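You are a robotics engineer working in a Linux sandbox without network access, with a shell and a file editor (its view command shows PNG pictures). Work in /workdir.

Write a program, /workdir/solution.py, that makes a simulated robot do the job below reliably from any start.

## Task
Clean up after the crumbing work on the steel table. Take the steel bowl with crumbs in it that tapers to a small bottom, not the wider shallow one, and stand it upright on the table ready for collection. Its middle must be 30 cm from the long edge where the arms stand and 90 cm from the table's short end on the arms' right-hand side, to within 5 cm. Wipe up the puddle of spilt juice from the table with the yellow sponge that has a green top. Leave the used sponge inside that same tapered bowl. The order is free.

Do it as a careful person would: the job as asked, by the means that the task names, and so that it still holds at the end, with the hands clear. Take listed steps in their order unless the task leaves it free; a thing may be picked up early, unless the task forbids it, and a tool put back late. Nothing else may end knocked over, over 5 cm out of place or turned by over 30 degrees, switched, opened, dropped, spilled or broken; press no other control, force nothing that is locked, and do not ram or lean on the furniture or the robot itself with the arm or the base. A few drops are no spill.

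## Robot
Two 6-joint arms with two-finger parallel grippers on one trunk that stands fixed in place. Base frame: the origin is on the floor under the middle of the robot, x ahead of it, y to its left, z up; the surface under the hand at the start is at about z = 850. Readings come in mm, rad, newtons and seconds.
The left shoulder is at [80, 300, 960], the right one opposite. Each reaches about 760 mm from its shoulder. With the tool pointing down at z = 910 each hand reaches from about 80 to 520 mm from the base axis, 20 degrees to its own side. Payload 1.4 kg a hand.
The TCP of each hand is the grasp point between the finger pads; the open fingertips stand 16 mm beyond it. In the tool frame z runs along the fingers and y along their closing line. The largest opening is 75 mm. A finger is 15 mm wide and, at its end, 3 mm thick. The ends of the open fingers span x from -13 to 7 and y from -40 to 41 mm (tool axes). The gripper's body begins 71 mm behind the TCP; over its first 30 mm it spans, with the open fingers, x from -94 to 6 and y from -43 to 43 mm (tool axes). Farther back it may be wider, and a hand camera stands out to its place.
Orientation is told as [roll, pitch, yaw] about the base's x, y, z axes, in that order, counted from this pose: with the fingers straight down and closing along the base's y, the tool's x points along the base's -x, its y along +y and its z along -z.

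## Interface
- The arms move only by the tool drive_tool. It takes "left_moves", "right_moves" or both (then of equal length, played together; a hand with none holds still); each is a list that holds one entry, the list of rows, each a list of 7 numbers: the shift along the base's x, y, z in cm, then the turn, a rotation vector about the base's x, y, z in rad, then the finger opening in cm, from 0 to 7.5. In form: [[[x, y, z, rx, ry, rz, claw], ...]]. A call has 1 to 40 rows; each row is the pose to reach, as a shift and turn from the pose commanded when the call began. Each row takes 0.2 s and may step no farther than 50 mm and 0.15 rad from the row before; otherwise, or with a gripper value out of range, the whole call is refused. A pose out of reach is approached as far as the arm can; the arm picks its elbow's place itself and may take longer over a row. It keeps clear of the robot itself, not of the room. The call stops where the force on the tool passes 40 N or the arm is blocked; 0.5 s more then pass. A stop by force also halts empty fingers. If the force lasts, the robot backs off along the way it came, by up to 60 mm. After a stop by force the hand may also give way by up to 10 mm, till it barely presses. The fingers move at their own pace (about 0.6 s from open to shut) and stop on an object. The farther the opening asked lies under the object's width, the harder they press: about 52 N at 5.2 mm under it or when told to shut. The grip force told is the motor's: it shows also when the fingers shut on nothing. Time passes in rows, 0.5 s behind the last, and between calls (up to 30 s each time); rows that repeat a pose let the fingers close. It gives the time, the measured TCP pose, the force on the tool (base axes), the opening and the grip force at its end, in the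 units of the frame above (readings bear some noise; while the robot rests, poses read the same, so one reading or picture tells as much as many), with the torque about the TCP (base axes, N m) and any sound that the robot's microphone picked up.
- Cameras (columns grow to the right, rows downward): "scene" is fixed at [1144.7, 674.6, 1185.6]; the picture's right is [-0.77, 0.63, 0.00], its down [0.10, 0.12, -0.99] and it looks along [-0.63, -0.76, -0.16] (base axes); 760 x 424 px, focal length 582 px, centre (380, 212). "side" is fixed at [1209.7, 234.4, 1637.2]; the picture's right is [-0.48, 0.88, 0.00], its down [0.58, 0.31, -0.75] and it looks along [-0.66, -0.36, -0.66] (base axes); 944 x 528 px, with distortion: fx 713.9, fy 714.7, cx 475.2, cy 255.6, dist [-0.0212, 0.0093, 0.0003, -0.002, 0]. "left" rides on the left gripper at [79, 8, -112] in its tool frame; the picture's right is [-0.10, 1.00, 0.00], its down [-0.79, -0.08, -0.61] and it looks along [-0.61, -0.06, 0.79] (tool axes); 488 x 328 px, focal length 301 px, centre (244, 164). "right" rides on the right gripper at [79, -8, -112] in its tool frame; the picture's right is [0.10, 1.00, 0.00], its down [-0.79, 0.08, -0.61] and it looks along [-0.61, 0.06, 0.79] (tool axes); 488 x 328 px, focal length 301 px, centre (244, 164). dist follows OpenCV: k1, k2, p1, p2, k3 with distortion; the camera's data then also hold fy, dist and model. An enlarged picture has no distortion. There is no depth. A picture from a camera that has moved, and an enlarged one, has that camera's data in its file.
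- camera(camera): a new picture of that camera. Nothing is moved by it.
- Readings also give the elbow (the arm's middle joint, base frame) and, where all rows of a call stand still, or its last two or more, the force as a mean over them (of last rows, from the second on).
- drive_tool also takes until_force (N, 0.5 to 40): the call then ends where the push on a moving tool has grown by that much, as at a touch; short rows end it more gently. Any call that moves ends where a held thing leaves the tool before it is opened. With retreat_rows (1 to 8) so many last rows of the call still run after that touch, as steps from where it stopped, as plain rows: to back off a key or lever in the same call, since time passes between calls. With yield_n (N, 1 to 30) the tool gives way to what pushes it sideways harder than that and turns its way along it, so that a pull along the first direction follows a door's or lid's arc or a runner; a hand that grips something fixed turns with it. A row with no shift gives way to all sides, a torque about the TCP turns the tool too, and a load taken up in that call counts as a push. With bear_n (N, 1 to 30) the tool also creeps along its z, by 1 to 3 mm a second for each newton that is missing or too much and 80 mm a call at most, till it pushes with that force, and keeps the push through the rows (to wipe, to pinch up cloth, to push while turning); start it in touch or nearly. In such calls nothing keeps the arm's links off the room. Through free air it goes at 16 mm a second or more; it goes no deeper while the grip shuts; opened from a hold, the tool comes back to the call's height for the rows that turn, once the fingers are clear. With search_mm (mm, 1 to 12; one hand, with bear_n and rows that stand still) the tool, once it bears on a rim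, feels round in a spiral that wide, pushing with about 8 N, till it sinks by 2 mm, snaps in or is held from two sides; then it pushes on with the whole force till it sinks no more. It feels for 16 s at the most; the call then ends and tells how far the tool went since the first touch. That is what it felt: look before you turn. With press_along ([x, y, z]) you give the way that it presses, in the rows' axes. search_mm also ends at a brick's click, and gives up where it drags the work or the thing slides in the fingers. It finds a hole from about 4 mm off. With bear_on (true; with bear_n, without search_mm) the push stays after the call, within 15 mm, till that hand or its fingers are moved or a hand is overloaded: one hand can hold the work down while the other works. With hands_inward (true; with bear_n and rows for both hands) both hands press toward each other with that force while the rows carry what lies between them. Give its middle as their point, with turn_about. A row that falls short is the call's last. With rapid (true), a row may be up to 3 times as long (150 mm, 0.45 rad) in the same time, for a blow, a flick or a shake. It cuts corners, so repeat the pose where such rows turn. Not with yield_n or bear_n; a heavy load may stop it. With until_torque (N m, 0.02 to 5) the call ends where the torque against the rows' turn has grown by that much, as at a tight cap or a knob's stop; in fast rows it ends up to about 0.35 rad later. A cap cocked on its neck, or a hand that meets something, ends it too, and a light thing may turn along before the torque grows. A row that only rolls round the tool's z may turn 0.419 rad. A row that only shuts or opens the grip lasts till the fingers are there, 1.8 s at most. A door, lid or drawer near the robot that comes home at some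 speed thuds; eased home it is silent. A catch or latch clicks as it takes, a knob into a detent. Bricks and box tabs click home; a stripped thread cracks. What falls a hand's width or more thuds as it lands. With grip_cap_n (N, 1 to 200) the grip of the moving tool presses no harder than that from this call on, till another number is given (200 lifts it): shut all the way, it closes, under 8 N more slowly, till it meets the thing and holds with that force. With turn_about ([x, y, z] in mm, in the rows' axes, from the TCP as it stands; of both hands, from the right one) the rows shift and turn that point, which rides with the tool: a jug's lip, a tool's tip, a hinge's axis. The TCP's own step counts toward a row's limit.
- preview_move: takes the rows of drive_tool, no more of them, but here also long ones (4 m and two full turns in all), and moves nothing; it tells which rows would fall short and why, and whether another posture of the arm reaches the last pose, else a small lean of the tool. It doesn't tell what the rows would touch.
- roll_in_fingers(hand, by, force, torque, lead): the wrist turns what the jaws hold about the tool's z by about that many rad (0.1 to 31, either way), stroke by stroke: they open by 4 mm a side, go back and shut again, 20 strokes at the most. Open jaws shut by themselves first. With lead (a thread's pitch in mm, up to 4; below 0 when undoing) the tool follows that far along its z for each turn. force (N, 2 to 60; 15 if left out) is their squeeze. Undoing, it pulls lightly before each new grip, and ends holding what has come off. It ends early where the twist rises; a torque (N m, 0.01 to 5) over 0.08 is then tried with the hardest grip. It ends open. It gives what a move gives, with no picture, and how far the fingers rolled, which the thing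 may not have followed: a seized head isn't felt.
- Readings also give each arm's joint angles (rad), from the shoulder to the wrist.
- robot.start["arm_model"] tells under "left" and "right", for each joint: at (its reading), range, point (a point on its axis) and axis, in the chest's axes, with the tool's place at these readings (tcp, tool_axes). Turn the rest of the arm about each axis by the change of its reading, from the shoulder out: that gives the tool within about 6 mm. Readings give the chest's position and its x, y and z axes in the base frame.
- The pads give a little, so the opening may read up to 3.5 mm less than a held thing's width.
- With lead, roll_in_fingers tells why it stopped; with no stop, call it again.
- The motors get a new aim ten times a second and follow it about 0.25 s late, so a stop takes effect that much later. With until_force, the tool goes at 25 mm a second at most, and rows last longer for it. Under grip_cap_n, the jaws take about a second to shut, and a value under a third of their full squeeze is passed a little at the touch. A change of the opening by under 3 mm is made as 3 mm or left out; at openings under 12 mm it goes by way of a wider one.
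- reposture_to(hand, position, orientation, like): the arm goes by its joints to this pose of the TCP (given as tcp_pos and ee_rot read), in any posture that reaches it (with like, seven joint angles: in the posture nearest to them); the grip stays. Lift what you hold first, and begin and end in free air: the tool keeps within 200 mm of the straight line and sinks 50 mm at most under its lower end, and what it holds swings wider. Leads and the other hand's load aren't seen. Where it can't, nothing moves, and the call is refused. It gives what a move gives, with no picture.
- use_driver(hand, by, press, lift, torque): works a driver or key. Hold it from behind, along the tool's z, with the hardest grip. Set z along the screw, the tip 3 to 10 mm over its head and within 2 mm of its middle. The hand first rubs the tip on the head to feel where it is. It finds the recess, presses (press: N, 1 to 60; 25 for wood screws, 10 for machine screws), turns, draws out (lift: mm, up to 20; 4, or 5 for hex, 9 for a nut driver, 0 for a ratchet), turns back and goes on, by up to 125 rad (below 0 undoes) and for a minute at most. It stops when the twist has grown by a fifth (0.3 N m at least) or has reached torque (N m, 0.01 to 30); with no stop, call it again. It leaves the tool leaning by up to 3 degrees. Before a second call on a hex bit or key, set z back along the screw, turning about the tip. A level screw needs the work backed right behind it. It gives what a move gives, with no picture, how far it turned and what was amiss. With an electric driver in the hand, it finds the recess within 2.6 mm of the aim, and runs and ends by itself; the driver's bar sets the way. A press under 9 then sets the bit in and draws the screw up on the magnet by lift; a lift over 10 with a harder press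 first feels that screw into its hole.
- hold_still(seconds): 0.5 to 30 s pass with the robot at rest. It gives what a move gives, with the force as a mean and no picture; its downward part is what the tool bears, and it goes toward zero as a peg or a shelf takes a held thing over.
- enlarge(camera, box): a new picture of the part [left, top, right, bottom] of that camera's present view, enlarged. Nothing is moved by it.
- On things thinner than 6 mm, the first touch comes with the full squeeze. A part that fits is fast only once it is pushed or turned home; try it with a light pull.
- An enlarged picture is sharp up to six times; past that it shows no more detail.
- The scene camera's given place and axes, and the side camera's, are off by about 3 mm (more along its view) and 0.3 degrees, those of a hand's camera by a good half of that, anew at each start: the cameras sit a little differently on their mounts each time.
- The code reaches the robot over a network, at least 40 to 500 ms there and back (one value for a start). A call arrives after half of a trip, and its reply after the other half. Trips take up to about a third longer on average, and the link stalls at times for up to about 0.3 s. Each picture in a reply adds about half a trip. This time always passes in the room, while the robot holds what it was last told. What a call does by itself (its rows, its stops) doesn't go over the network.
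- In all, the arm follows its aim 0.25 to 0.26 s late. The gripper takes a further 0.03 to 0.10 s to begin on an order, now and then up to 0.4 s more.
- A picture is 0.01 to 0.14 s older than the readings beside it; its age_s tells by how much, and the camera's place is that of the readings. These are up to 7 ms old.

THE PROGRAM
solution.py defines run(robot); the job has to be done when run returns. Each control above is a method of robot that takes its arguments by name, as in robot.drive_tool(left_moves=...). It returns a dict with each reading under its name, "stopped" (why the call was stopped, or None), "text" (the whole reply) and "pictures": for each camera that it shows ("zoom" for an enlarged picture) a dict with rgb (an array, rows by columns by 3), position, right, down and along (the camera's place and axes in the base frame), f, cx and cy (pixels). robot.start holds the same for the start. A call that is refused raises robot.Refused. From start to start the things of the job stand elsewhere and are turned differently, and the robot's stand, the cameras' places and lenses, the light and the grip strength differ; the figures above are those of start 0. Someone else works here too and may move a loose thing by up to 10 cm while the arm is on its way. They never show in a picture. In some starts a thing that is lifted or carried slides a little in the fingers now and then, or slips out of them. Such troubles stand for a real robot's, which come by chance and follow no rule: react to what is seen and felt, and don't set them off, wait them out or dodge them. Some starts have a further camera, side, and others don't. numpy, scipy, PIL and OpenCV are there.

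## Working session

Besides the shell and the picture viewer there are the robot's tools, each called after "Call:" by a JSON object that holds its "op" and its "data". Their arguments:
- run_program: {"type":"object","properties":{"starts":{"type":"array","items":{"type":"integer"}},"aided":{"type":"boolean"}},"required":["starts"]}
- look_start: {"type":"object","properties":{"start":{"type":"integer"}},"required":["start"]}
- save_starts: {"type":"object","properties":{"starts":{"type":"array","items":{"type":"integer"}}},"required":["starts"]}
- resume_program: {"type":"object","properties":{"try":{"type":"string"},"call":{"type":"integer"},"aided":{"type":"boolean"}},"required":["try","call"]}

Start 0 reads:
time: 0.0
left_tcp_pos: [400.1, 299.2, 894.3]
left_ee_rot: [0.005, -0.007, -0.008]
left_contact_force: [-0.5, -0.1, -0.1]
left_moment: [0.02, 0.01, -0.01]
left_width: 75.0
left_gripper_force: 0.1
left_joint angles: [0.005, 0.463, 0.0, 1.595, 1.079, 1.576, -0.003]
left_elbow: [198.0, 299.0, 1196.3]
right_tcp_pos: [393.7, -299.9, 884.1]
right_ee_rot: [0.011, 0.014, 0.001]
right_contact_force: [-0.1, -0.1, -0.5]
right_moment: [0.01, -0.01, 0.0]
right_width: 75.0
right_gripper_force: 0.0
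right_joint angles: [-0.003, 0.468, 0.0, 1.632, 1.056, 1.56, -0.005]
right_elbow: [199.1, -301.0, 1196.1]
chest position: [0.1, -0.0, 959.9]
chest axes: [[1.0, 0.0, 0.0], [0.0, 1.0, 0.0], [0.0, 0.0, 1.0]]
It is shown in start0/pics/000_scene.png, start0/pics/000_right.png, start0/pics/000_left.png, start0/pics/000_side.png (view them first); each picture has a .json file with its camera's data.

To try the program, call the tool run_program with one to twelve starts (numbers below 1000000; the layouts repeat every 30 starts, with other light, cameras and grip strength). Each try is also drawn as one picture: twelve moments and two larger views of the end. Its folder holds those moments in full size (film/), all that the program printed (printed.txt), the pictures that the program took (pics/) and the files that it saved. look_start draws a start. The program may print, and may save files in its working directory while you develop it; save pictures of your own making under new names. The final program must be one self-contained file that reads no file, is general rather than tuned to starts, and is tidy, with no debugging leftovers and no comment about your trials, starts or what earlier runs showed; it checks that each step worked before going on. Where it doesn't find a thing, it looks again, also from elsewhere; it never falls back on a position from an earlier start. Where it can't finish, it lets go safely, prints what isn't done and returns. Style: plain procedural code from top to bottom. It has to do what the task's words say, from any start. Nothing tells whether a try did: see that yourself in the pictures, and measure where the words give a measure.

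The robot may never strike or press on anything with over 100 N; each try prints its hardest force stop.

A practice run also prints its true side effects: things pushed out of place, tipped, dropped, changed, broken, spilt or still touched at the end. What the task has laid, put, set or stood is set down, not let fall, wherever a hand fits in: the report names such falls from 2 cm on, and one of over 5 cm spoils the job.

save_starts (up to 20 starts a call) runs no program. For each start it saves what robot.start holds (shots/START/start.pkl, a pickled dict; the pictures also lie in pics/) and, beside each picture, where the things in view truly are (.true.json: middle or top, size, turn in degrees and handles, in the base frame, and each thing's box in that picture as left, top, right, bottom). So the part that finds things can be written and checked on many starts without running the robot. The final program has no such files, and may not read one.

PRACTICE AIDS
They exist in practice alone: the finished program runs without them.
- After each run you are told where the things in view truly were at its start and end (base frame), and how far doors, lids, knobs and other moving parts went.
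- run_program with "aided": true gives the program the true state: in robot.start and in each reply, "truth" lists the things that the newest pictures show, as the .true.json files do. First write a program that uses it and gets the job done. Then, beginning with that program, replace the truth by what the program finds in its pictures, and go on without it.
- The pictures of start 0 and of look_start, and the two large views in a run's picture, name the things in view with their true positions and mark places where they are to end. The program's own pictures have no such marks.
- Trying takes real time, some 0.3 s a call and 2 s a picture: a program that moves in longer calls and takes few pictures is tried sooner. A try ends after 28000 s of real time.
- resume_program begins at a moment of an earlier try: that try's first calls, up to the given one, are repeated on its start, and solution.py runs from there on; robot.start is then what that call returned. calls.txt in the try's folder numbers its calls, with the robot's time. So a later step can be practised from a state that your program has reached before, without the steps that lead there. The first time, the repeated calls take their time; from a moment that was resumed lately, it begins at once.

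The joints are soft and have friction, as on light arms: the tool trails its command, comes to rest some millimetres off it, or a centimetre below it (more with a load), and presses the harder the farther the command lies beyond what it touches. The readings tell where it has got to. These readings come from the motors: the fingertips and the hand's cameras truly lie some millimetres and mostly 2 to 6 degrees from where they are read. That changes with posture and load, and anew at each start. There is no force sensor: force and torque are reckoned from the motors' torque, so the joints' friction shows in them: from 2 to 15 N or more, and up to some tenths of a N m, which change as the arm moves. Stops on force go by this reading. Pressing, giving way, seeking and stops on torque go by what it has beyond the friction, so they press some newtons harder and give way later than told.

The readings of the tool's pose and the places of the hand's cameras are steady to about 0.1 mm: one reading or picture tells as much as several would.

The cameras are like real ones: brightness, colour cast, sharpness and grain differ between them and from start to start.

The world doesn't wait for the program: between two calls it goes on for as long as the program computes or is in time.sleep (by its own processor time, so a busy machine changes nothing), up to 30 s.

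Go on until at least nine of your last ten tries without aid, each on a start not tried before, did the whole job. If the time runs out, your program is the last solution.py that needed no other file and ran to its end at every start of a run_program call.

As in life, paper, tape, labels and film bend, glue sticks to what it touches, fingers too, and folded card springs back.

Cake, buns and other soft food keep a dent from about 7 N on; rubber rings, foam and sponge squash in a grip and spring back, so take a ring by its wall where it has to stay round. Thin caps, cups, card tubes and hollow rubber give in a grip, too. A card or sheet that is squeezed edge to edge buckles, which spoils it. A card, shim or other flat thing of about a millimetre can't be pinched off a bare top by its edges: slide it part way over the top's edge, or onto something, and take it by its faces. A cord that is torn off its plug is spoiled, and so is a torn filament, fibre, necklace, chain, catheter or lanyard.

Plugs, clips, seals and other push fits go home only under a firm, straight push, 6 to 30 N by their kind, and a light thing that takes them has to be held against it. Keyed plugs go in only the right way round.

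```bash
cd /workdir; ls -laR . | head -50; cat start0/pics/*.json; nproc; free -g; python3 -V; pip list 2>/dev/null
```

```text
.:
total 16
drwxr-xr-x  4 agent agent 4096 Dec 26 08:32 .
drwxr-xr-x 22 root  root  4096 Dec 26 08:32 ..
drwxr-xr-x  2 agent agent 4096 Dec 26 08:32 pics
drwxr-xr-x  3 agent agent 4096 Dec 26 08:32 start0

./pics:
total 8
drwxr-xr-x 2 agent agent 4096 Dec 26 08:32 .
drwxr-xr-x 4 agent agent 4096 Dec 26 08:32 ..

./start0:
total 12
drwxr-xr-x 3 agent agent 4096 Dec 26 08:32 .
drwxr-xr-x 4 agent agent 4096 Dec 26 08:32 ..
drwxr-xr-x 2 agent agent 4096 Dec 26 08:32 pics

./start0/pics:
total 1536
drwxr-xr-x 2 agent agent   4096 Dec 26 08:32 .
drwxr-xr-x 3 agent agent   4096 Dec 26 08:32 ..
-rw-r--r-- 1 agent agent    197 Jan  1  1970 000_left.json
-rw-r--r-- 1 agent agent 209570 Jan  1  1970 000_left.png
-rw-r--r-- 1 agent agent    195 Jan  1  1970 000_right.json
-rw-r--r-- 1 agent agent 164927 Jan  1  1970 000_right.png
-rw-r--r-- 1 agent agent    195 Jan  1  1970 000_scene.json
-rw-r--r-- 1 agent agent 396169 Jan  1  1970 000_scene.png
-rw-r--r-- 1 agent agent    275 Jan  1  1970 000_side.json
-rw-r--r-- 1 agent agent 766381 Jan  1  1970 000_side.png
{"position": [319.2, 306.9, 1006.6], "right": [0.1069, 0.9943, 0.0068], "down": [0.7819, -0.0883, 0.6172], "along": [0.6142, -0.0606, -0.7868], "f": 300.8, "cx": 244.0, "cy": 164.0, "age_s": 0.044}{"position": [315.7, -310.9, 997.1], "right": [-0.0988, 0.995, 0.0122], "down": [0.7955, 0.0716, 0.6017], "along": [0.5978, 0.0692, -0.7987], "f": 300.8, "cx": 244.0, "cy": 164.0, "age_s": 0.049}{"position": [1144.7, 674.6, 1185.6], "right": [-0.7742, 0.633, 0.0], "down": [0.0989, 0.121, -0.9877], "along": [-0.6252, -0.7647, -0.1562], "f": 582.5, "cx": 380.0, "cy": 212.0, "age_s": 0.126}{"position": [1209.7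, 234.4, 1637.2], "right": [-0.4754, 0.8798, 0.0], "down": [0.5805, 0.3137, -0.7514], "along": [-0.6611, -0.3573, -0.6598], "f": 713.9, "cx": 475.2, "cy": 255.6, "fy": 714.7, "dist": [-0.0212, 0.0093, 0.0003, -0.002, 0], "model": "radial", "age_s": 0.063}2
               total        used        free      shared  buff/cache   available
Mem:               3           0           3           0           0           3
Swap:              0           0           0
Python 3.13.15
```

View /workdir/start0/pics/000_scene.png

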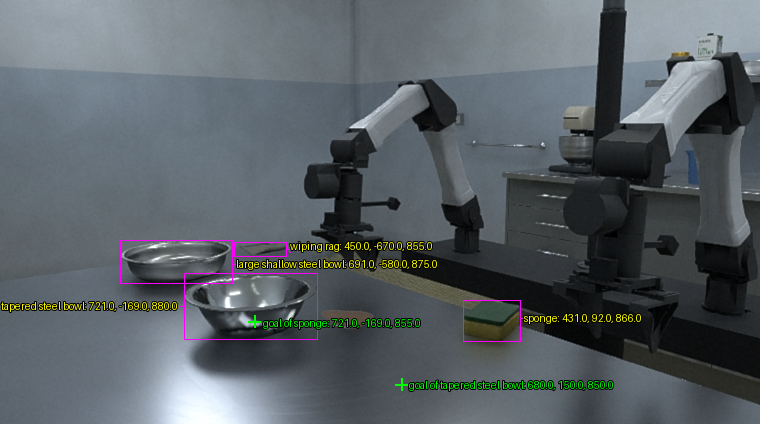

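View /workdir/start0/pics/000_side.png

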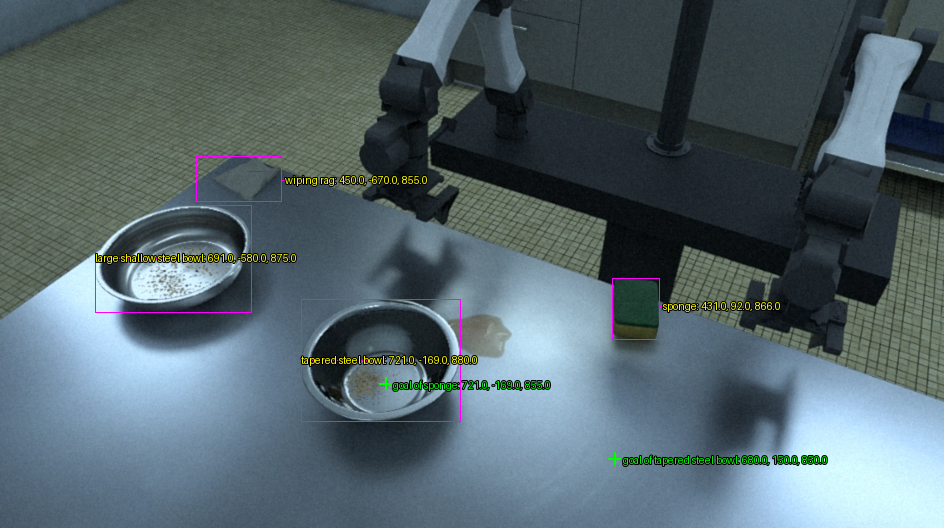

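View /workdir/start0/pics/000_left.png

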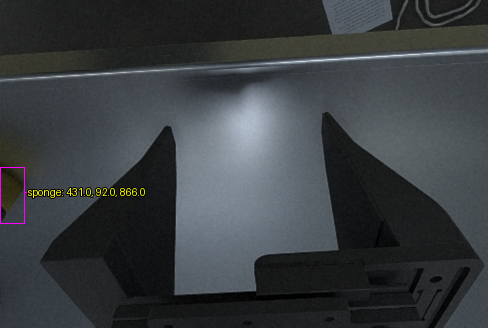

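View /workdir/start0/pics/000_right.png

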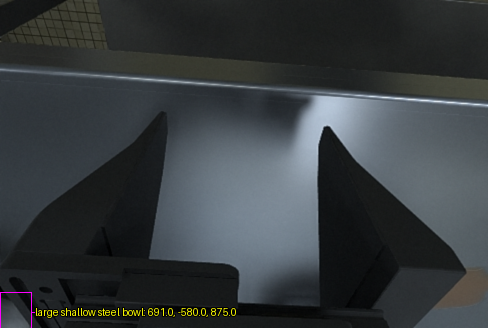

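Call:
{"op": "save_starts", "data": {"starts": [0,1,2,3,4,5,6,7,8,9,10,11,12,13,14,15,16,17,18,19]}}

```text
shots/0: start.pkl, pics/000_scene.true.json, pics/000_right.true.json, pics/000_left.true.json, pics/000_side.true.json
shots/1: start.pkl, pics/000_scene.true.json, pics/000_right.true.json, pics/000_left.true.json, pics/000_side.true.json
shots/2: start.pkl, pics/000_scene.true.json, pics/000_right.true.json, pics/000_left.true.json, pics/000_side.true.json
shots/3: start.pkl, pics/000_scene.true.json, pics/000_right.true.json, pics/000_left.true.json, pics/000_side.true.json
shots/4: start.pkl, pics/000_scene.true.json, pics/000_right.true.json, pics/000_left.true.json, pics/000_side.true.json
shots/5: start.pkl, pics/000_scene.true.json, pics/000_right.true.json, pics/000_left.true.json, pics/000_side.true.json
shots/6: start.pkl, pics/000_scene.true.json, pics/000_right.true.json, pics/000_left.true.json, pics/000_side.true.json
shots/7: start.pkl, pics/000_scene.true.json, pics/000_right.true.json, pics/000_left.true.json, pics/000_side.true.json
shots/8: start.pkl, pics/000_scene.true.json, pics/000_right.true.json, pics/000_left.true.json, pics/000_side.true.json
shots/9: start.pkl, pics/000_scene.true.json, pics/000_right.true.json, pics/000_left.true.json, pics/000_side.true.json
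shots/10: start.pkl, pics/000_scene.true.json, pics/000_right.true.json, pics/000_left.true.json, pics/000_side.true.json
shots/11: start.pkl, pics/000_scene.true.json, pics/000_right.true.json, pics/000_left.true.json, pics/000_side.true.json
shots/12: start.pkl, pics/000_scene.true.json, pics/000_right.true.json, pics/000_left.true.json, pics/000_side.true.json
shots/13: start.pkl, pics/000_scene.true.json, pics/000_right.true.json, pics/000_left.true.json, pics/000_side.true.json
shots/14: start.pkl, pics/000_scene.true.json, pics/000_right.true.json, pics/000_left.true.json, pics/000_side.true.json
shots/15: start.pkl, pics/000_scene.true.json, pics/000_right.true.json, pics/000_left.true.json, pics/000_side.true.json
shots/16: start.pkl, pics/000_scene.true.json, pics/000_right.true.json, pics/000_left.true.json, pics/000_side.true.json
shots/17: start.pkl, pics/000_scene.true.json, pics/000_right.true.json, pics/000_left.true.json, pics/000_side.true.json
shots/18: start.pkl, pics/000_scene.true.json, pics/000_right.true.json, pics/000_left.true.json, pics/000_side.true.json
shots/19: start.pkl, pics/000_scene.true.json, pics/000_right.true.json, pics/000_left.true.json, pics/000_side.true.json
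```

```bash
cd /workdir; ls -R shots/0 shots/1; cat shots/0/pics/*.true.json; python3 -c "
import pickle
s=pickle.load(open('shots/0/start.pkl','rb'))
for k,v in s.items():
    if k=='pictures':
        for c,p in v.items(): print(c,{a:(b if a!='rgb' else b.shape) for a,b in p.items()})
    else: print(k,':',v)
"; python3 -c "
import numpy, scipy, cv2, PIL; print(numpy.__version__, scipy.__version__, cv2.__version__, PIL.__version__)
import matplotlib"
```

```text
shots/0:
pics
start.pkl

shots/0/pics:
000_left.json
000_left.png
000_left.true.json
000_right.json
000_right.png
000_right.true.json
000_scene.json
000_scene.png
000_scene.true.json
000_side.json
000_side.png
000_side.true.json

shots/1:
pics
start.pkl

shots/1/pics:
000_left.json
000_left.png
000_left.true.json
000_right.json
000_right.png
000_right.true.json
000_scene.json
000_scene.png
000_scene.true.json
000_side.json
000_side.png
000_side.true.json
{"time_s": 0.0, "things": [{"name": "tapered steel bowl", "centre": [721.0, -169.0, 880.0], "size": [208.0, 208.0, 61.0], "yaw": -132.0, "tilt": 0, "foot_top_z": [850.0, 911.0]}, {"name": "sponge", "centre": [431.0, 92.0, 866.0], "corners": [[483.0, 79.0, 879.0], [463.0, 136.0, 853.0], [379.0, 105.0, 853.0], [399.0, 48.0, 867.0]], "top_z": 882.0, "box": [0, 167, 24, 223]}, {"name": "wiping rag", "centre": [450.0, -670.0, 855.0], "corners": [[529.0, -710.0, 859.0], [495.0, -612.0, 860.0], [384.0, -623.0, 860.0], [386.0, -724.0, 851.0]], "top_z": 868.0, "own_corners": [[415.0, -742.0, 852.0], [386.0, -724.0, 851.0], [381.0, -699.0, 860.0], [459.0, -747.0, 851.0]], "lies_open": 0.3}, {"name": "large shallow steel bowl", "centre": [691.0, -580.0, 875.0], "size": [231.0, 231.0, 51.0], "yaw": -90.0, "tilt": 0, "foot_top_z": [850.0, 901.0]}]}{"time_s": 0.0, "things":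 [{"name": "tapered steel bowl", "centre": [721.0, -169.0, 880.0], "size": [208.0, 208.0, 61.0], "yaw": -132.0, "tilt": 0, "foot_top_z": [850.0, 911.0]}, {"name": "sponge", "centre": [431.0, 92.0, 866.0], "corners": [[483.0, 79.0, 879.0], [463.0, 136.0, 853.0], [379.0, 105.0, 853.0], [399.0, 48.0, 867.0]], "top_z": 882.0}, {"name": "wiping rag", "centre": [450.0, -670.0, 855.0], "corners": [[529.0, -710.0, 859.0], [495.0, -612.0, 860.0], [384.0, -623.0, 860.0], [386.0, -724.0, 851.0]], "top_z": 868.0, "own_corners": [[415.0, -742.0, 852.0], [386.0, -724.0, 851.0], [381.0, -699.0, 860.0], [459.0, -747.0, 851.0]], "lies_open": 0.3}, {"name": "large shallow steel bowl", "centre": [691.0, -580.0, 875.0], "size": [231.0, 231.0, 51.0], "yaw": -90.0, "tilt": 0, "foot_top_z": [850.0, 901.0], "box": [0, 292, 31, 328]}]}{"time_s": 0.0, "things": [{"name": "tapered steel bowl", "centre": [721.0, -169.0, 880.0], "size": [208.0, 208.0, 61.0], "yaw": -132.0, "tilt": 0, "foot_top_z": [850.0, 911.0], "box": [184, 273, 317, 339]}, {"name": "sponge", "centre": [431.0, 92.0, 866.0], "corners": [[483.0, 79.0, 879.0], [463.0, 136.0, 853.0], [379.0, 105.0, 853.0], [399.0, 48.0, 867.0]], "top_z": 882.0, "box": [463, 300, 520, 341]}, {"name": "wiping rag", "centre": [450.0, -670.0, 855.0], "corners": [[529.0, -710.0, 859.0], [495.0, -612.0, 860.0], [384.0, -623.0, 860.0], [386.0, -724.0, 851.0]], "top_z": 868.0, "own_corners": [[415.0, -742.0, 852.0], [386.0, -724.0, 851.0], [381.0, -699.0, 860.0], [459.0, -747.0, 851.0]], "lies_open": 0.3, "box": [234, 242, 286, 256]}, {"name": "large shallow steel bowl", "centre": [691.0, -580.0, 875.0], "size": [231.0, 231.0, 51.0], "yaw": -90.0, "tilt": 0, "foot_top_z": [850.0, 901.0], "box": [120, 240, 232, 283]}]}{"time_s": 0.0, "things": [{"name": "tapered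 steel bowl", "centre": [721.0, -169.0, 880.0], "size": [208.0, 208.0, 61.0], "yaw": -132.0, "tilt": 0, "foot_top_z": [850.0, 911.0], "box": [301, 299, 460, 421]}, {"name": "sponge", "centre": [431.0, 92.0, 866.0], "corners": [[483.0, 79.0, 879.0], [463.0, 136.0, 853.0], [379.0, 105.0, 853.0], [399.0, 48.0, 867.0]], "top_z": 882.0, "box": [612, 278, 659, 339]}, {"name": "wiping rag", "centre": [450.0, -670.0, 855.0], "corners": [[529.0, -710.0, 859.0], [495.0, -612.0, 860.0], [384.0, -623.0, 860.0], [386.0, -724.0, 851.0]], "top_z": 868.0, "own_corners": [[415.0, -742.0, 852.0], [386.0, -724.0, 851.0], [381.0, -699.0, 860.0], [459.0, -747.0, 851.0]], "lies_open": 0.3, "box": [196, 156, 281, 201]}, {"name": "large shallow steel bowl", "centre": [691.0, -580.0, 875.0], "size": [231.0, 231.0, 51.0], "yaw": -90.0, "tilt": 0, "foot_top_z": [850.0, 901.0], "box": [95, 205, 251, 312]}]}stopped : None
text : time: 0.0
left_tcp_pos: [400.1, 299.2, 894.3]
left_ee_rot: [0.005, -0.007, -0.008]
left_contact_force: [-0.5, -0.1, -0.1]
left_moment: [0.02, 0.01, -0.01]
left_width: 75.0
left_gripper_force: 0.1
left_joint angles: [0.005, 0.463, 0.0, 1.595, 1.079, 1.576, -0.003]
left_elbow: [198.0, 299.0, 1196.3]
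right_tcp_pos: [393.7, -299.9, 884.1]
right_ee_rot: [0.011, 0.014, 0.001]
right_contact_force: [-0.1, -0.1, -0.5]
right_moment: [0.01, -0.01, 0.0]
right_width: 75.0
right_gripper_force: 0.0
right_joint angles: [-0.003, 0.468, 0.0, 1.632, 1.056, 1.56, -0.005]
right_elbow: [199.1, -301.0, 1196.1]
chest position: [0.1, -0.0, 959.9]
chest axes: [[1.0, 0.0, 0.0], [0.0, 1.0, 0.0], [0.0, 0.0, 1.0]]
time : 0.0
left_tcp_pos : [400.1, 299.2, 894.3]
left_ee_rot : [0.005, -0.007, -0.008]
left_contact_force : [-0.5, -0.1, -0.1]
left_moment : [0.02, 0.01, -0.01]
left_width : 75.0
left_gripper_force : 0.1
left_joint angles : [0.005, 0.463, 0.0, 1.595, 1.079, 1.576, -0.003]
left_elbow : [198.0, 299.0, 1196.3]
right_tcp_pos : [393.7, -299.9, 884.1]
right_ee_rot : [0.011, 0.014, 0.001]
right_contact_force : [-0.1, -0.1, -0.5]
right_moment : [0.01, -0.01, 0.0]
right_width : 75.0
right_gripper_force : 0.0
right_joint angles : [-0.003, 0.468, 0.0, 1.632, 1.056, 1.56, -0.005]
right_elbow : [199.1, -301.0, 1196.1]
chest position : [0.1, -0.0, 959.9]
chest axes : [[1.0, 0.0, 0.0], [0.0, 1.0, 0.0], [0.0, 0.0, 1.0]]
scene {'position': array([1144.7,  674.6, 1185.6]), 'right': array([-0.7742,  0.633 ,  0.    ]), 'down': array([ 0.0989,  0.121 , -0.9877]), 'along': array([-0.6252, -0.7647, -0.1562]), 'f': 582.5, 'cx': 380.0, 'cy': 212.0, 'age_s': 0.126, 'rgb': (424, 760, 3)}
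right {'position': array([ 315.7, -310.9,  997.1]), 'right': array([-0.0988,  0.995 ,  0.0122]), 'down': array([0.7955, 0.0716, 0.6017]), 'along': array([ 0.5978,  0.0692, -0.7987]), 'f': 300.8, 'cx': 244.0, 'cy': 164.0, 'age_s': 0.049, 'rgb': (328, 488, 3)}
left {'position': array([ 319.2,  306.9, 1006.6]), 'right': array([0.1069, 0.9943, 0.0068]), 'down': array([ 0.7819, -0.0883,  0.6172]), 'along': array([ 0.6142, -0.0606, -0.7868]), 'f': 300.8, 'cx': 244.0, 'cy': 164.0, 'age_s': 0.044, 'rgb': (328, 488, 3)}
side {'position': array([1209.7,  234.4, 1637.2]), 'right': array([-0.4754,  0.8798,  0.    ]), 'down': array([ 0.5805,  0.3137, -0.7514]), 'along': array([-0.6611, -0.3573, -0.6598]), 'f': 713.9, 'cx': 475.2, 'cy': 255.6, 'fy': 714.7, 'dist': array([-0.0212,  0.0093,  0.0003, -0.002 ,  0.    ]), 'model': 'radial', 'age_s': 0.063, 'rgb': (528, 944, 3)}
arm_model : {'left': {'at': [0.00559, 0.46199, 0.0, 1.59453, 1.07792, 1.57673, -0.00349], 'range': [[-2.58309, 3.01942], [-1.53589, 2.05949], [0.0, 0.0], [0.03491, 3.05433], [-1.53589, 1.53589], [0.03491, 3.10669], [-2.05949, 2.05949]], 'point': [[60.0, 300.0, -40.9], [80.0, 299.9, 0.0], [80.0, 299.9, 0.0], [197.7, 299.2, 236.3], [442.3, 297.8, 175.0], [482.4, 297.6, 101.3], [443.1, 298.1, 65.7]], 'axis': [[0.0, 0.0, -1.0], [0.0056, 1.0, 0.0], [0.0, 0.0, 0.0], [0.0056, 1.0, 0.0], [0.0056, 1.0, 0.0], [1.0, -0.0056, 0.0073], [-0.0073, -0.0059, 1.0]], 'slides': [False, False, False, False, False, False, False], 'tcp': [400.1, 299.2, -65.6], 'tool_axes': [[-0.9999, 0.0091, -0.0072], [0.0091, 0.9999, 0.006], [0.0073, 0.0059, -1.0]]}, 'right': {'at': [-0.00401, 0.46827, 0.0, 1.63171, 1.05558, 1.56015, -0.00576], 'range': [[-2.58309, 3.01942], [-1.53589, 2.05949], [0.0, 0.0], [0.03491, 3.05433], [-1.53589, 1.53589], [0.03491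, 3.10669], [-2.05949, 2.05949]], 'point': [[60.0, -300.0, -40.9], [80.0, -300.1, 0.0], [80.0, -300.1, 0.0], [199.1, -300.5, 235.6], [440.9, -301.5, 163.7], [479.4, -301.7, 89.1], [439.4, -301.1, 54.4]], 'axis': [[0.0, 0.0, 1.0], [0.004, 1.0, 0.0], [0.0, 0.0, 0.0], [0.004, 1.0, 0.0], [0.004, 1.0, 0.0], [-0.9999, 0.004, 0.0139], [-0.0139, 0.0107, -0.9998]], 'slides': [False, False, False, False, False, False, False], 'tcp': [393.6, -299.8, -76.0], 'tool_axes': [[-0.9999, -0.0018, 0.0139], [-0.0016, 0.9999, 0.0107], [-0.0139, 0.0107, -0.9998]]}}
2.3.5 1.16.1 4.12.0 12.3.0Traceback (most recent call last):
  File "<string>", line 3, in <module>
    import matplotlib
ModuleNotFoundError: No module named 'matplotlib'
```

```bash
cd /workdir; mkdir -p dev view; cat > dev/summ.py <<'E'
import pickle, json, glob, os, sys, numpy as np
from PIL import Image, ImageDraw
ids=sorted(int(x) for x in os.listdir('shots'))
for i in ids:
    s=pickle.load(open(f'shots/{i}/start.pkl','rb'))
    t=json.load(open(f'shots/{i}/pics/000_scene.true.json'))
    print(i, 'L',s['left_tcp_pos'],'R',s['right_tcp_pos'], s['chest position'], s['chest axes'][0])
    for c in ('scene','side'):
        if c in s['pictures']:
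            p=s['pictures'][c]; print('   ',c,p['position'],p['along'],p['f'],p['rgb'].shape, p.get('dist'))
    for th in t['things']:
        print('      ',th['name'],th['centre'],th.get('size'),th.get('foot_top_z'),th.get('top_z'), th.get('corners') if th['name']=='sponge' else '')
E
python3 dev/summ.py
```

```text
0 L [400.1, 299.2, 894.3] R [393.7, -299.9, 884.1] [0.1, -0.0, 959.9] [1.0, 0.0, 0.0]
    scene [1144.7  674.6 1185.6] [-0.6252 -0.7647 -0.1562] 582.5 (424, 760, 3) None
    side [1209.7  234.4 1637.2] [-0.6611 -0.3573 -0.6598] 713.9 (528, 944, 3) [-0.0212  0.0093  0.0003 -0.002   0.    ]
       tapered steel bowl [721.0, -169.0, 880.0] [208.0, 208.0, 61.0] [850.0, 911.0] None 
       sponge [431.0, 92.0, 866.0] None None 882.0 [[483.0, 79.0, 879.0], [463.0, 136.0, 853.0], [379.0, 105.0, 853.0], [399.0, 48.0, 867.0]]
       wiping rag [450.0, -670.0, 855.0] None None 868.0 
       large shallow steel bowl [691.0, -580.0, 875.0] [231.0, 231.0, 51.0] [850.0, 901.0] None 
1 L [396.8, 301.0, 885.6] R [398.4, -300.4, 884.2] [0.2, 0.0, 960.2] [1.0, 0.0, 0.0]
    scene [1380.1 -102.4 1222.5] [-0.9733  0.0126 -0.2292] 582.5 (424, 760, 3) None
    side [ 785.6 -644.3 1649.7] [-0.297   0.578  -0.7601] 560.4 (528, 944, 3) [-0.0212  0.0093  0.0003 -0.002   0.    ]
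       tapered steel bowl [684.0, -226.0, 880.0] [208.0, 208.0, 61.0] [850.0, 911.0] None Traceback (most recent call last):
  File "/workdir/dev/summ.py", line 12, in <module>
    print('      ',th['name'],th['centre'],th.get('size'),th.get('foot_top_z'),th.get('top_z'), th.get('corners') if th['name']=='sponge' else '')
                              ~~^^^^^^^^^^
KeyError: 'centre'
```

```bash
cd /workdir; cat > dev/sheet.py <<'E'
import pickle, sys, numpy as np
from PIL import Image, ImageDraw
def sheet(ims, cols, w, name, labels=None):
    h=max(int(w*im.shape[0]/im.shape[1]) for im in ims)
    rows=(len(ims)+cols-1)//cols
    S=Image.new('RGB',(cols*w,rows*h))
    for k,im in enumerate(ims):
        I=Image.fromarray(im).resize((w,int(w*im.shape[0]/im.shape[1])),Image.LANCZOS)
        if labels: ImageDraw.Draw(I).text((4,4),str(labels[k]),fill=(255,255,0))
        S.paste(I,((k%cols)*w,(k//cols)*h))
    S.save(name)
if __name__=='__main__':
    cam=sys.argv[1]; ids=[int(x) for x in sys.argv[3:]]
    ims=[];lab=[]
    for i in ids:
        s=pickle.load(open(f'shots/{i}/start.pkl','rb'))
        if cam in s['pictures']: ims.append(s['pictures'][cam]['rgb']); lab.append(i)
    sheet(ims,3,640,sys.argv[2],lab)
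E
python3 dev/sheet.py scene view/sc0.png 0 1 2 3 4 5 6 7 8 9 10 11; python3 dev/sheet.py scene view/sc1.png 12 13 14 15 16 17 18 19;  python3 dev/sheet.py side view/sd0.png $(seq 0 19)
```

```text
(no output)
```

```bash
cd /workdir; sed -i "s/th\['centre'\]/th.get('centre', th)/" dev/summ.py; python3 dev/summ.py
```

```text
0 L [400.1, 299.2, 894.3] R [393.7, -299.9, 884.1] [0.1, -0.0, 959.9] [1.0, 0.0, 0.0]
    scene [1144.7  674.6 1185.6] [-0.6252 -0.7647 -0.1562] 582.5 (424, 760, 3) None
    side [1209.7  234.4 1637.2] [-0.6611 -0.3573 -0.6598] 713.9 (528, 944, 3) [-0.0212  0.0093  0.0003 -0.002   0.    ]
       tapered steel bowl [721.0, -169.0, 880.0] [208.0, 208.0, 61.0] [850.0, 911.0] None 
       sponge [431.0, 92.0, 866.0] None None 882.0 [[483.0, 79.0, 879.0], [463.0, 136.0, 853.0], [379.0, 105.0, 853.0], [399.0, 48.0, 867.0]]
       wiping rag [450.0, -670.0, 855.0] None None 868.0 
       large shallow steel bowl [691.0, -580.0, 875.0] [231.0, 231.0, 51.0] [850.0, 901.0] None 
1 L [396.8, 301.0, 885.6] R [398.4, -300.4, 884.2] [0.2, 0.0, 960.2] [1.0, 0.0, 0.0]
    scene [1380.1 -102.4 1222.5] [-0.9733  0.0126 -0.2292] 582.5 (424, 760, 3) None
    side [ 785.6 -644.3 1649.7] [-0.297   0.578  -0.7601] 560.4 (528, 944, 3) [-0.0212  0.0093  0.0003 -0.002   0.    ]
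       tapered steel bowl [684.0, -226.0, 880.0] [208.0, 208.0, 61.0] [850.0, 911.0] None 
       steel table {'name': 'steel table', 'top': [930.0, 50.0, 850.0], 'size': [1640.0, 1140.0], 'yaw': -90.0} [1640.0, 1140.0] None None 
       sponge [421.0, 57.0, 866.0] None None 882.0 [[475.0, 61.0, 879.0], [438.0, 108.0, 853.0], [367.0, 53.0, 853.0], [404.0, 6.0, 867.0]]
       large shallow steel bowl [641.0, -630.0, 875.0] [231.0, 231.0, 51.0] [850.0, 901.0] None 
       wiping rag [400.0, -720.0, 855.0] None None 868.0 
2 L [397.2, 297.4, 884.9] R [397.7, -300.4, 884.4] [-0.1, 0.0, 960.1] [1.0, 0.0, 0.0]
    scene [1313.3  -32.2 1391.7] [-0.8864 -0.0288 -0.462 ] 582.5 (424, 760, 3) None
    side [ 707.1 -700.7 1566.8] [-0.2206  0.6892 -0.6902] 670.2 (528, 944, 3) [-0.0212  0.0093  0.0003 -0.002   0.    ]
       tapered steel bowl [673.0, -166.0, 880.0] [208.0, 208.0, 61.0] [850.0, 911.0] None 
       steel table {'name': 'steel table', 'top': [930.0, 100.0, 850.0], 'size': [1640.0, 1140.0], 'yaw': -90.0} [1640.0, 1140.0] None None 
       sponge [425.0, 31.0, 866.0] None None 882.0 [[478.0, 20.0, 867.0], [415.0, 84.0, 879.0], [372.0, 42.0, 853.0], [435.0, -22.0, 853.0]]
       wiping rag [400.0, -670.0, 855.0] None None 868.0 
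       large shallow steel bowl [641.0, -580.0, 875.0] [231.0, 231.0, 51.0] [850.0, 901.0] None 
3 L [397.5, 302.9, 885.9] R [397.5, -300.1, 884.6] [-0.3, -0.2, 960.1] [1.0, 0.0, 0.0]
    scene [1191.5  509.7 1241.6] [-0.7575 -0.6112 -0.2296] 582.5 (424, 760, 3) None
    side [ 106.2 -484.6 1726.4] [ 0.3913  0.4772 -0.7869] 685.1 (528, 944, 3) [-0.0212  0.0093  0.0003 -0.002   0.    ]
       tapered steel bowl [655.0, -176.0, 880.0] [208.0, 208.0, 61.0] [850.0, 911.0] None 
       steel table {'name': 'steel table', 'top': [930.0, 100.0, 850.0], 'size': [1640.0, 1140.0], 'yaw': -90.0} [1640.0, 1140.0] None None 
       sponge [405.0, 25.0, 866.0] None None 882.0 [[455.0, 46.0, 853.0], [405.0, 79.0, 867.0], [355.0, 4.0, 879.0], [405.0, -29.0, 853.0]]
       wiping rag [400.0, -670.0, 855.0] None None 868.0 
       large shallow steel bowl [641.0, -580.0, 875.0] [231.0, 231.0, 51.0] [850.0, 901.0] None 
4 L [399.0, 299.9, 884.6] R [399.7, -300.5, 884.6] [0.1, -0.1, 960.0] [1.0, 0.0, 0.0]
    scene [1154.5  540.5 1290.3] [-0.7086 -0.6473 -0.2808] 582.5 (424, 760, 3) None
    side [ 181.4  427.  1783.8] [ 0.3048 -0.4881 -0.8178] 534.4 (528, 944, 3) [-0.0212  0.0093  0.0003 -0.002   0.    ]
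       tapered steel bowl [671.0, -230.0, 880.0] [208.0, 208.0, 61.0] [850.0, 911.0] None 
       steel table {'name': 'steel table', 'top': [930.0, 50.0, 850.0], 'size': [1640.0, 1140.0], 'yaw': -90.0} [1640.0, 1140.0] None None 
       sponge [434.0, 36.0, 866.0] None None 882.0 [[487.0, 44.0, 867.0], [447.0, 88.0, 853.0], [381.0, 28.0, 853.0], [421.0, -16.0, 853.0]]
       large shallow steel bowl [641.0, -630.0, 875.0] [231.0, 231.0, 51.0] [850.0, 901.0] None 
       wiping rag [400.0, -720.0, 855.0] None None 868.0 
5 L [398.3, 300.1, 885.7] R [397.3, -300.7, 884.7] [0.1, -0.0, 959.8] [1.0, 0.0, 0.0]
    scene [1229.    65.2 1361.2] [-0.8955 -0.1062 -0.4322] 582.5 (424, 760, 3) None
    side [ 211.2 -528.4 1697.3] [ 0.2304  0.5644 -0.7927] 620.9 (528, 944, 3) [-0.0212  0.0093  0.0003 -0.002   0.    ]
       tapered steel bowl [617.0, -119.0, 880.0] [208.0, 208.0, 61.0] [850.0, 911.0] None 
       steel table {'name': 'steel table', 'top': [880.0, 150.0, 850.0], 'size': [1640.0, 1140.0], 'yaw': -90.0} [1640.0, 1140.0] None None 
       sponge [374.0, 131.0, 866.0] None None 882.0 [[421.0, 104.0, 853.0], [381.0, 184.0, 853.0], [327.0, 158.0, 867.0], [367.0, 78.0, 879.0]]
       large shallow steel bowl [591.0, -530.0, 875.0] [231.0, 231.0, 51.0] [850.0, 901.0] None 
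       wiping rag [350.0, -620.0, 855.0] None None 868.0 
6 L [396.7, 302.8, 884.5] R [397.7, -302.9, 883.6] [0.0, 0.2, 960.2] [1.0, 0.0, 0.0]
    scene [1187.7  418.9 1342.9] [-0.7794 -0.5216 -0.3471] 582.5 (424, 760, 3) None
    side [ 787.8 -694.5 1531.9] [-0.3543  0.6698 -0.6525] 603.0 (528, 944, 3) [-0.0212  0.0093  0.0003 -0.002   0.    ]
       tapered steel bowl [614.0, -169.0, 880.0] [208.0, 208.0, 61.0] [850.0, 911.0] None 
       steel table {'name': 'steel table', 'top': [880.0, 100.0, 850.0], 'size': [1640.0, 1140.0], 'yaw': -90.0} [1640.0, 1140.0] None None 
       sponge [348.0, 66.0, 866.0] None None 882.0 [[393.0, 37.0, 853.0], [357.0, 119.0, 853.0], [303.0, 95.0, 853.0], [339.0, 13.0, 879.0]]
       large shallow steel bowl [591.0, -580.0, 875.0] [231.0, 231.0, 51.0] [850.0, 901.0] None 
       wiping rag [350.0, -670.0, 855.0] None None 868.0 
7 L [397.3, 302.6, 885.7] R [398.6, -299.4, 884.2] [-0.2, 0.0, 960.1] [1.0, 0.0, 0.0]
    scene [1247.2  300.6 1299.9] [-0.8641 -0.4063 -0.2971] 582.5 (424, 760, 3) None
    side [ 382.   585.5 1769.2] [-0.0237 -0.6573 -0.7533] 713.9 (528, 944, 3) [-0.0212  0.0093  0.0003 -0.002   0.    ]
       tapered steel bowl [629.0, -196.0, 880.0] [208.0, 208.0, 61.0] [850.0, 911.0] None 
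       steel table {'name': 'steel table', 'top': [880.0, 100.0, 850.0], 'size': [1640.0, 1140.0], 'yaw': -90.0} [1640.0, 1140.0] None None 
       sponge [315.0, -92.0, 866.0] None None 882.0 [[352.0, -131.0, 853.0], [337.0, -43.0, 853.0], [278.0, -53.0, 853.0], [292.0, -141.0, 867.0]]
       large shallow steel bowl [591.0, -580.0, 875.0] [231.0, 231.0, 51.0] [850.0, 901.0] None 
       wiping rag [350.0, -670.0, 855.0] None None 868.0 
8 L [396.8, 302.0, 885.5] R [398.5, -299.9, 884.1] [0.1, 0.1, 960.0] [1.0, 0.0, 0.0]
    scene [1276.4  394.2 1276.9] [-0.8192 -0.5125 -0.2575] 582.5 (424, 760, 3) None
    side [1118.8 -152.3 1723.6] [-0.6379  0.0386 -0.7692] 608.8 (528, 944, 3) [-0.0212  0.0093  0.0003 -0.002   0.    ]
       tapered steel bowl [653.0, -232.0, 880.0] [208.0, 208.0, 61.0] [850.0, 911.0] None 
       sponge [402.0, 29.0, 866.0] None None 882.0 [[455.0, 40.0, 853.0], [371.0, 73.0, 853.0], [349.0, 18.0, 867.0], [433.0, -15.0, 879.0]]
       large shallow steel bowl [641.0, -630.0, 875.0] [231.0, 231.0, 51.0] [850.0, 901.0] None 
       wiping rag [400.0, -720.0, 855.0] None None 868.0 
9 L [394.3, 299.3, 891.2] R [397.1, -300.6, 883.9] [-0.2, -0.0, 960.3] [1.0, 0.0, 0.0]
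    scene [1279.3  368.  1325.6] [-0.8201 -0.4717 -0.324 ] 582.5 (424, 760, 3) None
    side [1255.4 -203.5 1510.5] [-0.7787  0.17   -0.6039] 612.3 (528, 944, 3) [-0.0212  0.0093  0.0003 -0.002   0.    ]
       tapered steel bowl [678.0, -163.0, 880.0] [208.0, 208.0, 61.0] [850.0, 911.0] None 
       steel table {'name': 'steel table', 'top': [930.0, 100.0, 850.0], 'size': [1640.0, 1140.0], 'yaw': -90.0} [1640.0, 1140.0] None None 
       sponge [371.0, -30.0, 866.0] None None 882.0 [[423.0, -44.0, 867.0], [403.0, 13.0, 853.0], [319.0, -17.0, 853.0], [339.0, -73.0, 853.0]]
       wiping rag [400.0, -670.0, 855.0] None None 868.0 
       large shallow steel bowl [641.0, -580.0, 875.0] [231.0, 231.0, 51.0] [850.0, 901.0] None 
10 L [397.1, 299.4, 885.4] R [397.0, -303.0, 884.5] [0.1, 0.1, 960.3] [1.0, 0.0, 0.0]
    scene [1324.5 -232.7 1367.9] [-0.867   0.1901 -0.4607] 575.2 (424, 760, 3) None
    side [1255.1 -722.9 1772.3] [-0.5648  0.5001 -0.6565] 713.9 (528, 944, 3) [-0.0212  0.0093  0.0003 -0.002   0.    ]
       tapered steel bowl [676.0, -166.0, 880.0] [208.0, 208.0, 61.0] [850.0, 911.0] None 
       steel table {'name': 'steel table', 'top': [930.0, 100.0, 850.0], 'size': [1640.0, 1140.0], 'yaw': -90.0} [1640.0, 1140.0] None None 
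       sponge [400.0, -91.0, 866.0] None None 882.0 [[429.0, -136.0, 867.0], [431.0, -47.0, 879.0], [371.0, -46.0, 853.0], [369.0, -135.0, 853.0]]
       wiping rag [400.0, -670.0, 855.0] None None 868.0 
       large shallow steel bowl [641.0, -580.0, 875.0] [231.0, 231.0, 51.0] [850.0, 901.0] None 
11 L [398.5, 299.6, 891.4] R [399.6, -300.2, 888.5] [0.1, 0.1, 960.0] [1.0, 0.0, 0.0]
    scene [1114.9 -618.9 1267.5] [-0.6973  0.6259 -0.3492] 517.7 (424, 760, 3) None
    side [1094.9  501.2 1491.5] [-0.6021 -0.6053 -0.5207] 713.9 (528, 944, 3) [-0.0212  0.0093  0.0003 -0.002   0.    ]
       tapered steel bowl [659.0, -177.0, 880.0] [208.0, 208.0, 61.0] [850.0, 911.0] None 
       steel table {'name': 'steel table', 'top': [930.0, 100.0, 850.0], 'size': [1640.0, 1140.0], 'yaw': -90.0} [1640.0, 1140.0] None None 
       sponge [402.0, 57.0, 866.0] None None 882.0 [[453.0, 40.0, 867.0], [398.0, 111.0, 879.0], [351.0, 74.0, 853.0], [406.0, 3.0, 853.0]]
       wiping rag [400.0, -670.0, 855.0] None None 868.0 
       large shallow steel bowl [641.0, -580.0, 875.0] [231.0, 231.0, 51.0] [850.0, 901.0] None 
12 L [397.4, 298.6, 884.2] R [396.5, -300.8, 883.9] [-0.0, 0.1, 960.0] [1.0, 0.0, 0.0]
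    scene [1326.3  -29.7 1337.6] [-0.9163 -0.0213 -0.4   ] 582.5 (424, 760, 3) None
    side [ 266.5  555.  1723.1] [ 0.1737 -0.5951 -0.7846] 581.9 (528, 944, 3) [-0.0212  0.0093  0.0003 -0.002   0.    ]
       tapered steel bowl [664.0, -129.0, 880.0] [208.0, 208.0, 61.0] [850.0, 911.0] None 
       steel table {'name': 'steel table', 'top': [930.0, 150.0, 850.0], 'size': [1640.0, 1140.0], 'yaw': -90.0} [1640.0, 1140.0] None None 
       sponge [401.0, -48.0, 866.0] None None 882.0 [[452.0, -64.0, 867.0], [436.0, -7.0, 853.0], [350.0, -32.0, 853.0], [366.0, -89.0, 853.0]]
       wiping rag [400.0, -620.0, 855.0] None None 868.0 
       large shallow steel bowl [641.0, -530.0, 875.0] [231.0, 231.0, 51.0] [850.0, 901.0] None 
13 L [397.9, 300.6, 885.4] R [396.7, -299.5, 884.3] [-0.0, 0.0, 959.9] [1.0, 0.0, 0.0]
    scene [1366.   272.1 1406.6] [-0.8258 -0.3971 -0.4005] 582.5 (424, 760, 3) None
    side [1053.7 -374.6 1786.9] [-0.4238  0.2932 -0.857 ] 509.5 (528, 944, 3) [-0.0212  0.0093  0.0003 -0.002   0.    ]
       tapered steel bowl [727.0, -249.0, 880.0] [208.0, 208.0, 61.0] [850.0, 911.0] None 
       steel table {'name': 'steel table', 'top': [980.0, 50.0, 850.0], 'size': [1640.0, 1140.0], 'yaw': -90.0} [1640.0, 1140.0] None None 
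       sponge [452.0, -119.0, 866.0] None None 882.0 [[491.0, -156.0, 853.0], [471.0, -69.0, 867.0], [413.0, -82.0, 853.0], [433.0, -170.0, 853.0]]
       wiping rag [450.0, -720.0, 855.0] None None 868.0 
       large shallow steel bowl [691.0, -630.0, 875.0] [231.0, 231.0, 51.0] [850.0, 901.0] None 
14 L [397.1, 302.4, 884.4] R [397.0, -301.8, 884.0] [0.0, -0.0, 960.1] [1.0, 0.0, 0.0]
    scene [1249.7  414.6 1327.6] [-0.7899 -0.5189 -0.3269] 582.5 (424, 760, 3) None
    side [1034.1 -533.3 1575.9] [-0.5104  0.5122 -0.6908] 535.7 (528, 944, 3) [-0.0212  0.0093  0.0003 -0.002   0.    ]
       tapered steel bowl [662.0, -179.0, 880.0] [208.0, 208.0, 61.0] [850.0, 911.0] None 
       steel table {'name': 'steel table', 'top': [930.0, 100.0, 850.0], 'size': [1640.0, 1140.0], 'yaw': -90.0} [1640.0, 1140.0] None None 
       sponge [376.0, 68.0, 866.0] None None 882.0 [[422.0, 39.0, 853.0], [385.0, 121.0, 879.0], [330.0, 97.0, 853.0], [367.0, 15.0, 853.0]]
       wiping rag [400.0, -670.0, 855.0] None None 868.0 
       large shallow steel bowl [641.0, -580.0, 875.0] [231.0, 231.0, 51.0] [850.0, 901.0] None 
15 L [397.9, 301.3, 885.6] R [397.0, -302.9, 884.4] [0.1, 0.1, 959.8] [1.0, 0.0, 0.0]
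    scene [1253.1  398.  1293.4] [-0.8125 -0.4995 -0.3004] 582.5 (424, 760, 3) None
    side [ -29.4 -555.6 2071.8] [ 0.3907  0.4126 -0.8229] 713.9 (528, 944, 3) [-0.0212  0.0093  0.0003 -0.002   0.    ]
       tapered steel bowl [672.0, -122.0, 880.0] [208.0, 208.0, 61.0] [850.0, 911.0] None 
       steel table {'name': 'steel table', 'top': [930.0, 150.0, 850.0], 'size': [1640.0, 1140.0], 'yaw': -90.0} [1640.0, 1140.0] None None 
       sponge [370.0, 70.0, 866.0] None None 882.0 [[423.0, 79.0, 867.0], [382.0, 123.0, 853.0], [317.0, 61.0, 879.0], [358.0, 17.0, 853.0]]
       wiping rag [400.0, -620.0, 855.0] None None 868.0 
       large shallow steel bowl [641.0, -530.0, 875.0] [231.0, 231.0, 51.0] [850.0, 901.0] None 
16 L [397.6, 300.8, 885.5] R [397.6, -302.7, 884.4] [0.1, -0.1, 959.9] [1.0, 0.0, 0.0]
    scene [1693.6 -158.9 1226.4] [-0.9816  0.1032 -0.1605] 582.5 (424, 760, 3) None
    side [ 249.8 -669.8 2051.2] [ 0.1891  0.4929 -0.8493] 713.9 (528, 944, 3) [-0.0212  0.0093  0.0003 -0.002   0.    ]
       tapered steel bowl [671.0, -180.0, 880.0] [208.0, 208.0, 61.0] [850.0, 911.0] None 
       steel table {'name': 'steel table', 'top': [930.0, 100.0, 850.0], 'size': [1640.0, 1140.0], 'yaw': -90.0} [1640.0, 1140.0] None None 
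       sponge [457.0, 121.0, 866.0] None None 882.0 [[506.0, 143.0, 853.0], [417.0, 158.0, 879.0], [408.0, 99.0, 853.0], [497.0, 84.0, 853.0]]
       wiping rag [400.0, -670.0, 855.0] None None 868.0 
       large shallow steel bowl [641.0, -580.0, 875.0] [231.0, 231.0, 51.0] [850.0, 901.0] None 
17 L [394.0, 300.4, 890.2] R [398.3, -300.3, 884.8] [0.0, 0.1, 959.9] [1.0, 0.0, 0.0]
    scene [1067.8  618.  1198.9] [-0.6579 -0.7298 -0.1861] 582.5 (424, 760, 3) None
    side [ 304.7  522.  1791.3] [ 0.069  -0.6259 -0.7768] 713.9 (528, 944, 3) [-0.0212  0.0093  0.0003 -0.002   0.    ]
       tapered steel bowl [613.0, -194.0, 880.0] [208.0, 208.0, 61.0] [850.0, 911.0] None 
       steel table {'name': 'steel table', 'top': [880.0, 100.0, 850.0], 'size': [1640.0, 1140.0], 'yaw': -90.0} [1640.0, 1140.0] None None 
       sponge [345.0, -94.0, 866.0] None None 882.0 [[387.0, -61.0, 867.0], [330.0, -42.0, 853.0], [303.0, -128.0, 853.0], [360.0, -146.0, 853.0]]
       large shallow steel bowl [591.0, -580.0, 875.0] [231.0, 231.0, 51.0] [850.0, 901.0] None 
       wiping rag [350.0, -670.0, 855.0] None None 868.0 
18 L [398.4, 303.2, 892.9] R [400.7, -299.9, 889.7] [-0.2, -0.0, 960.0] [1.0, 0.0, 0.0]
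    scene [1352.1  -25.7 1285.6] [-0.9482 -0.0615 -0.3118] 582.5 (424, 760, 3) None
    side [ 867.1  493.2 1717.5] [-0.4075 -0.5489 -0.7299] 713.9 (528, 944, 3) [-0.0212  0.0093  0.0003 -0.002   0.    ]
       tapered steel bowl [677.0, -215.0, 880.0] [208.0, 208.0, 61.0] [850.0, 911.0] None 
       sponge [363.0, 74.0, 866.0] None None 882.0 [[404.0, 109.0, 879.0], [346.0, 125.0, 853.0], [322.0, 39.0, 853.0], [380.0, 23.0, 853.0]]
       large shallow steel bowl [641.0, -630.0, 875.0] [231.0, 231.0, 51.0] [850.0, 901.0] None 
       wiping rag [400.0, -720.0, 855.0] None None 868.0 
19 L [394.6, 299.2, 888.5] R [398.6, -298.1, 884.6] [-0.1, 0.2, 959.9] [1.0, 0.0, 0.0]
    scene [1035.6  690.  1222.9] [-0.5654 -0.7965 -0.214 ] 582.5 (424, 760, 3) None
    side [ 314.4  585.1 1728.4] [ 0.1193 -0.7182 -0.6855] 713.9 (528, 944, 3) [-0.0212  0.0093  0.0003 -0.002   0.    ]
       tapered steel bowl [651.0, -230.0, 880.0] [208.0, 208.0, 61.0] [850.0, 911.0] None 
       steel table {'name': 'steel table', 'top': [930.0, 50.0, 850.0], 'size': [1640.0, 1140.0], 'yaw': -90.0} [1640.0, 1140.0] None None 
       sponge [404.0, -160.0, 866.0] None None 882.0 [[450.0, -132.0, 853.0], [361.0, -128.0, 867.0], [358.0, -188.0, 853.0], [448.0, -192.0, 853.0]]
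       large shallow steel bowl [641.0, -630.0, 875.0] [231.0, 231.0, 51.0] [850.0, 901.0] None 
       wiping rag [400.0, -720.0, 855.0] None None 868.0 
```

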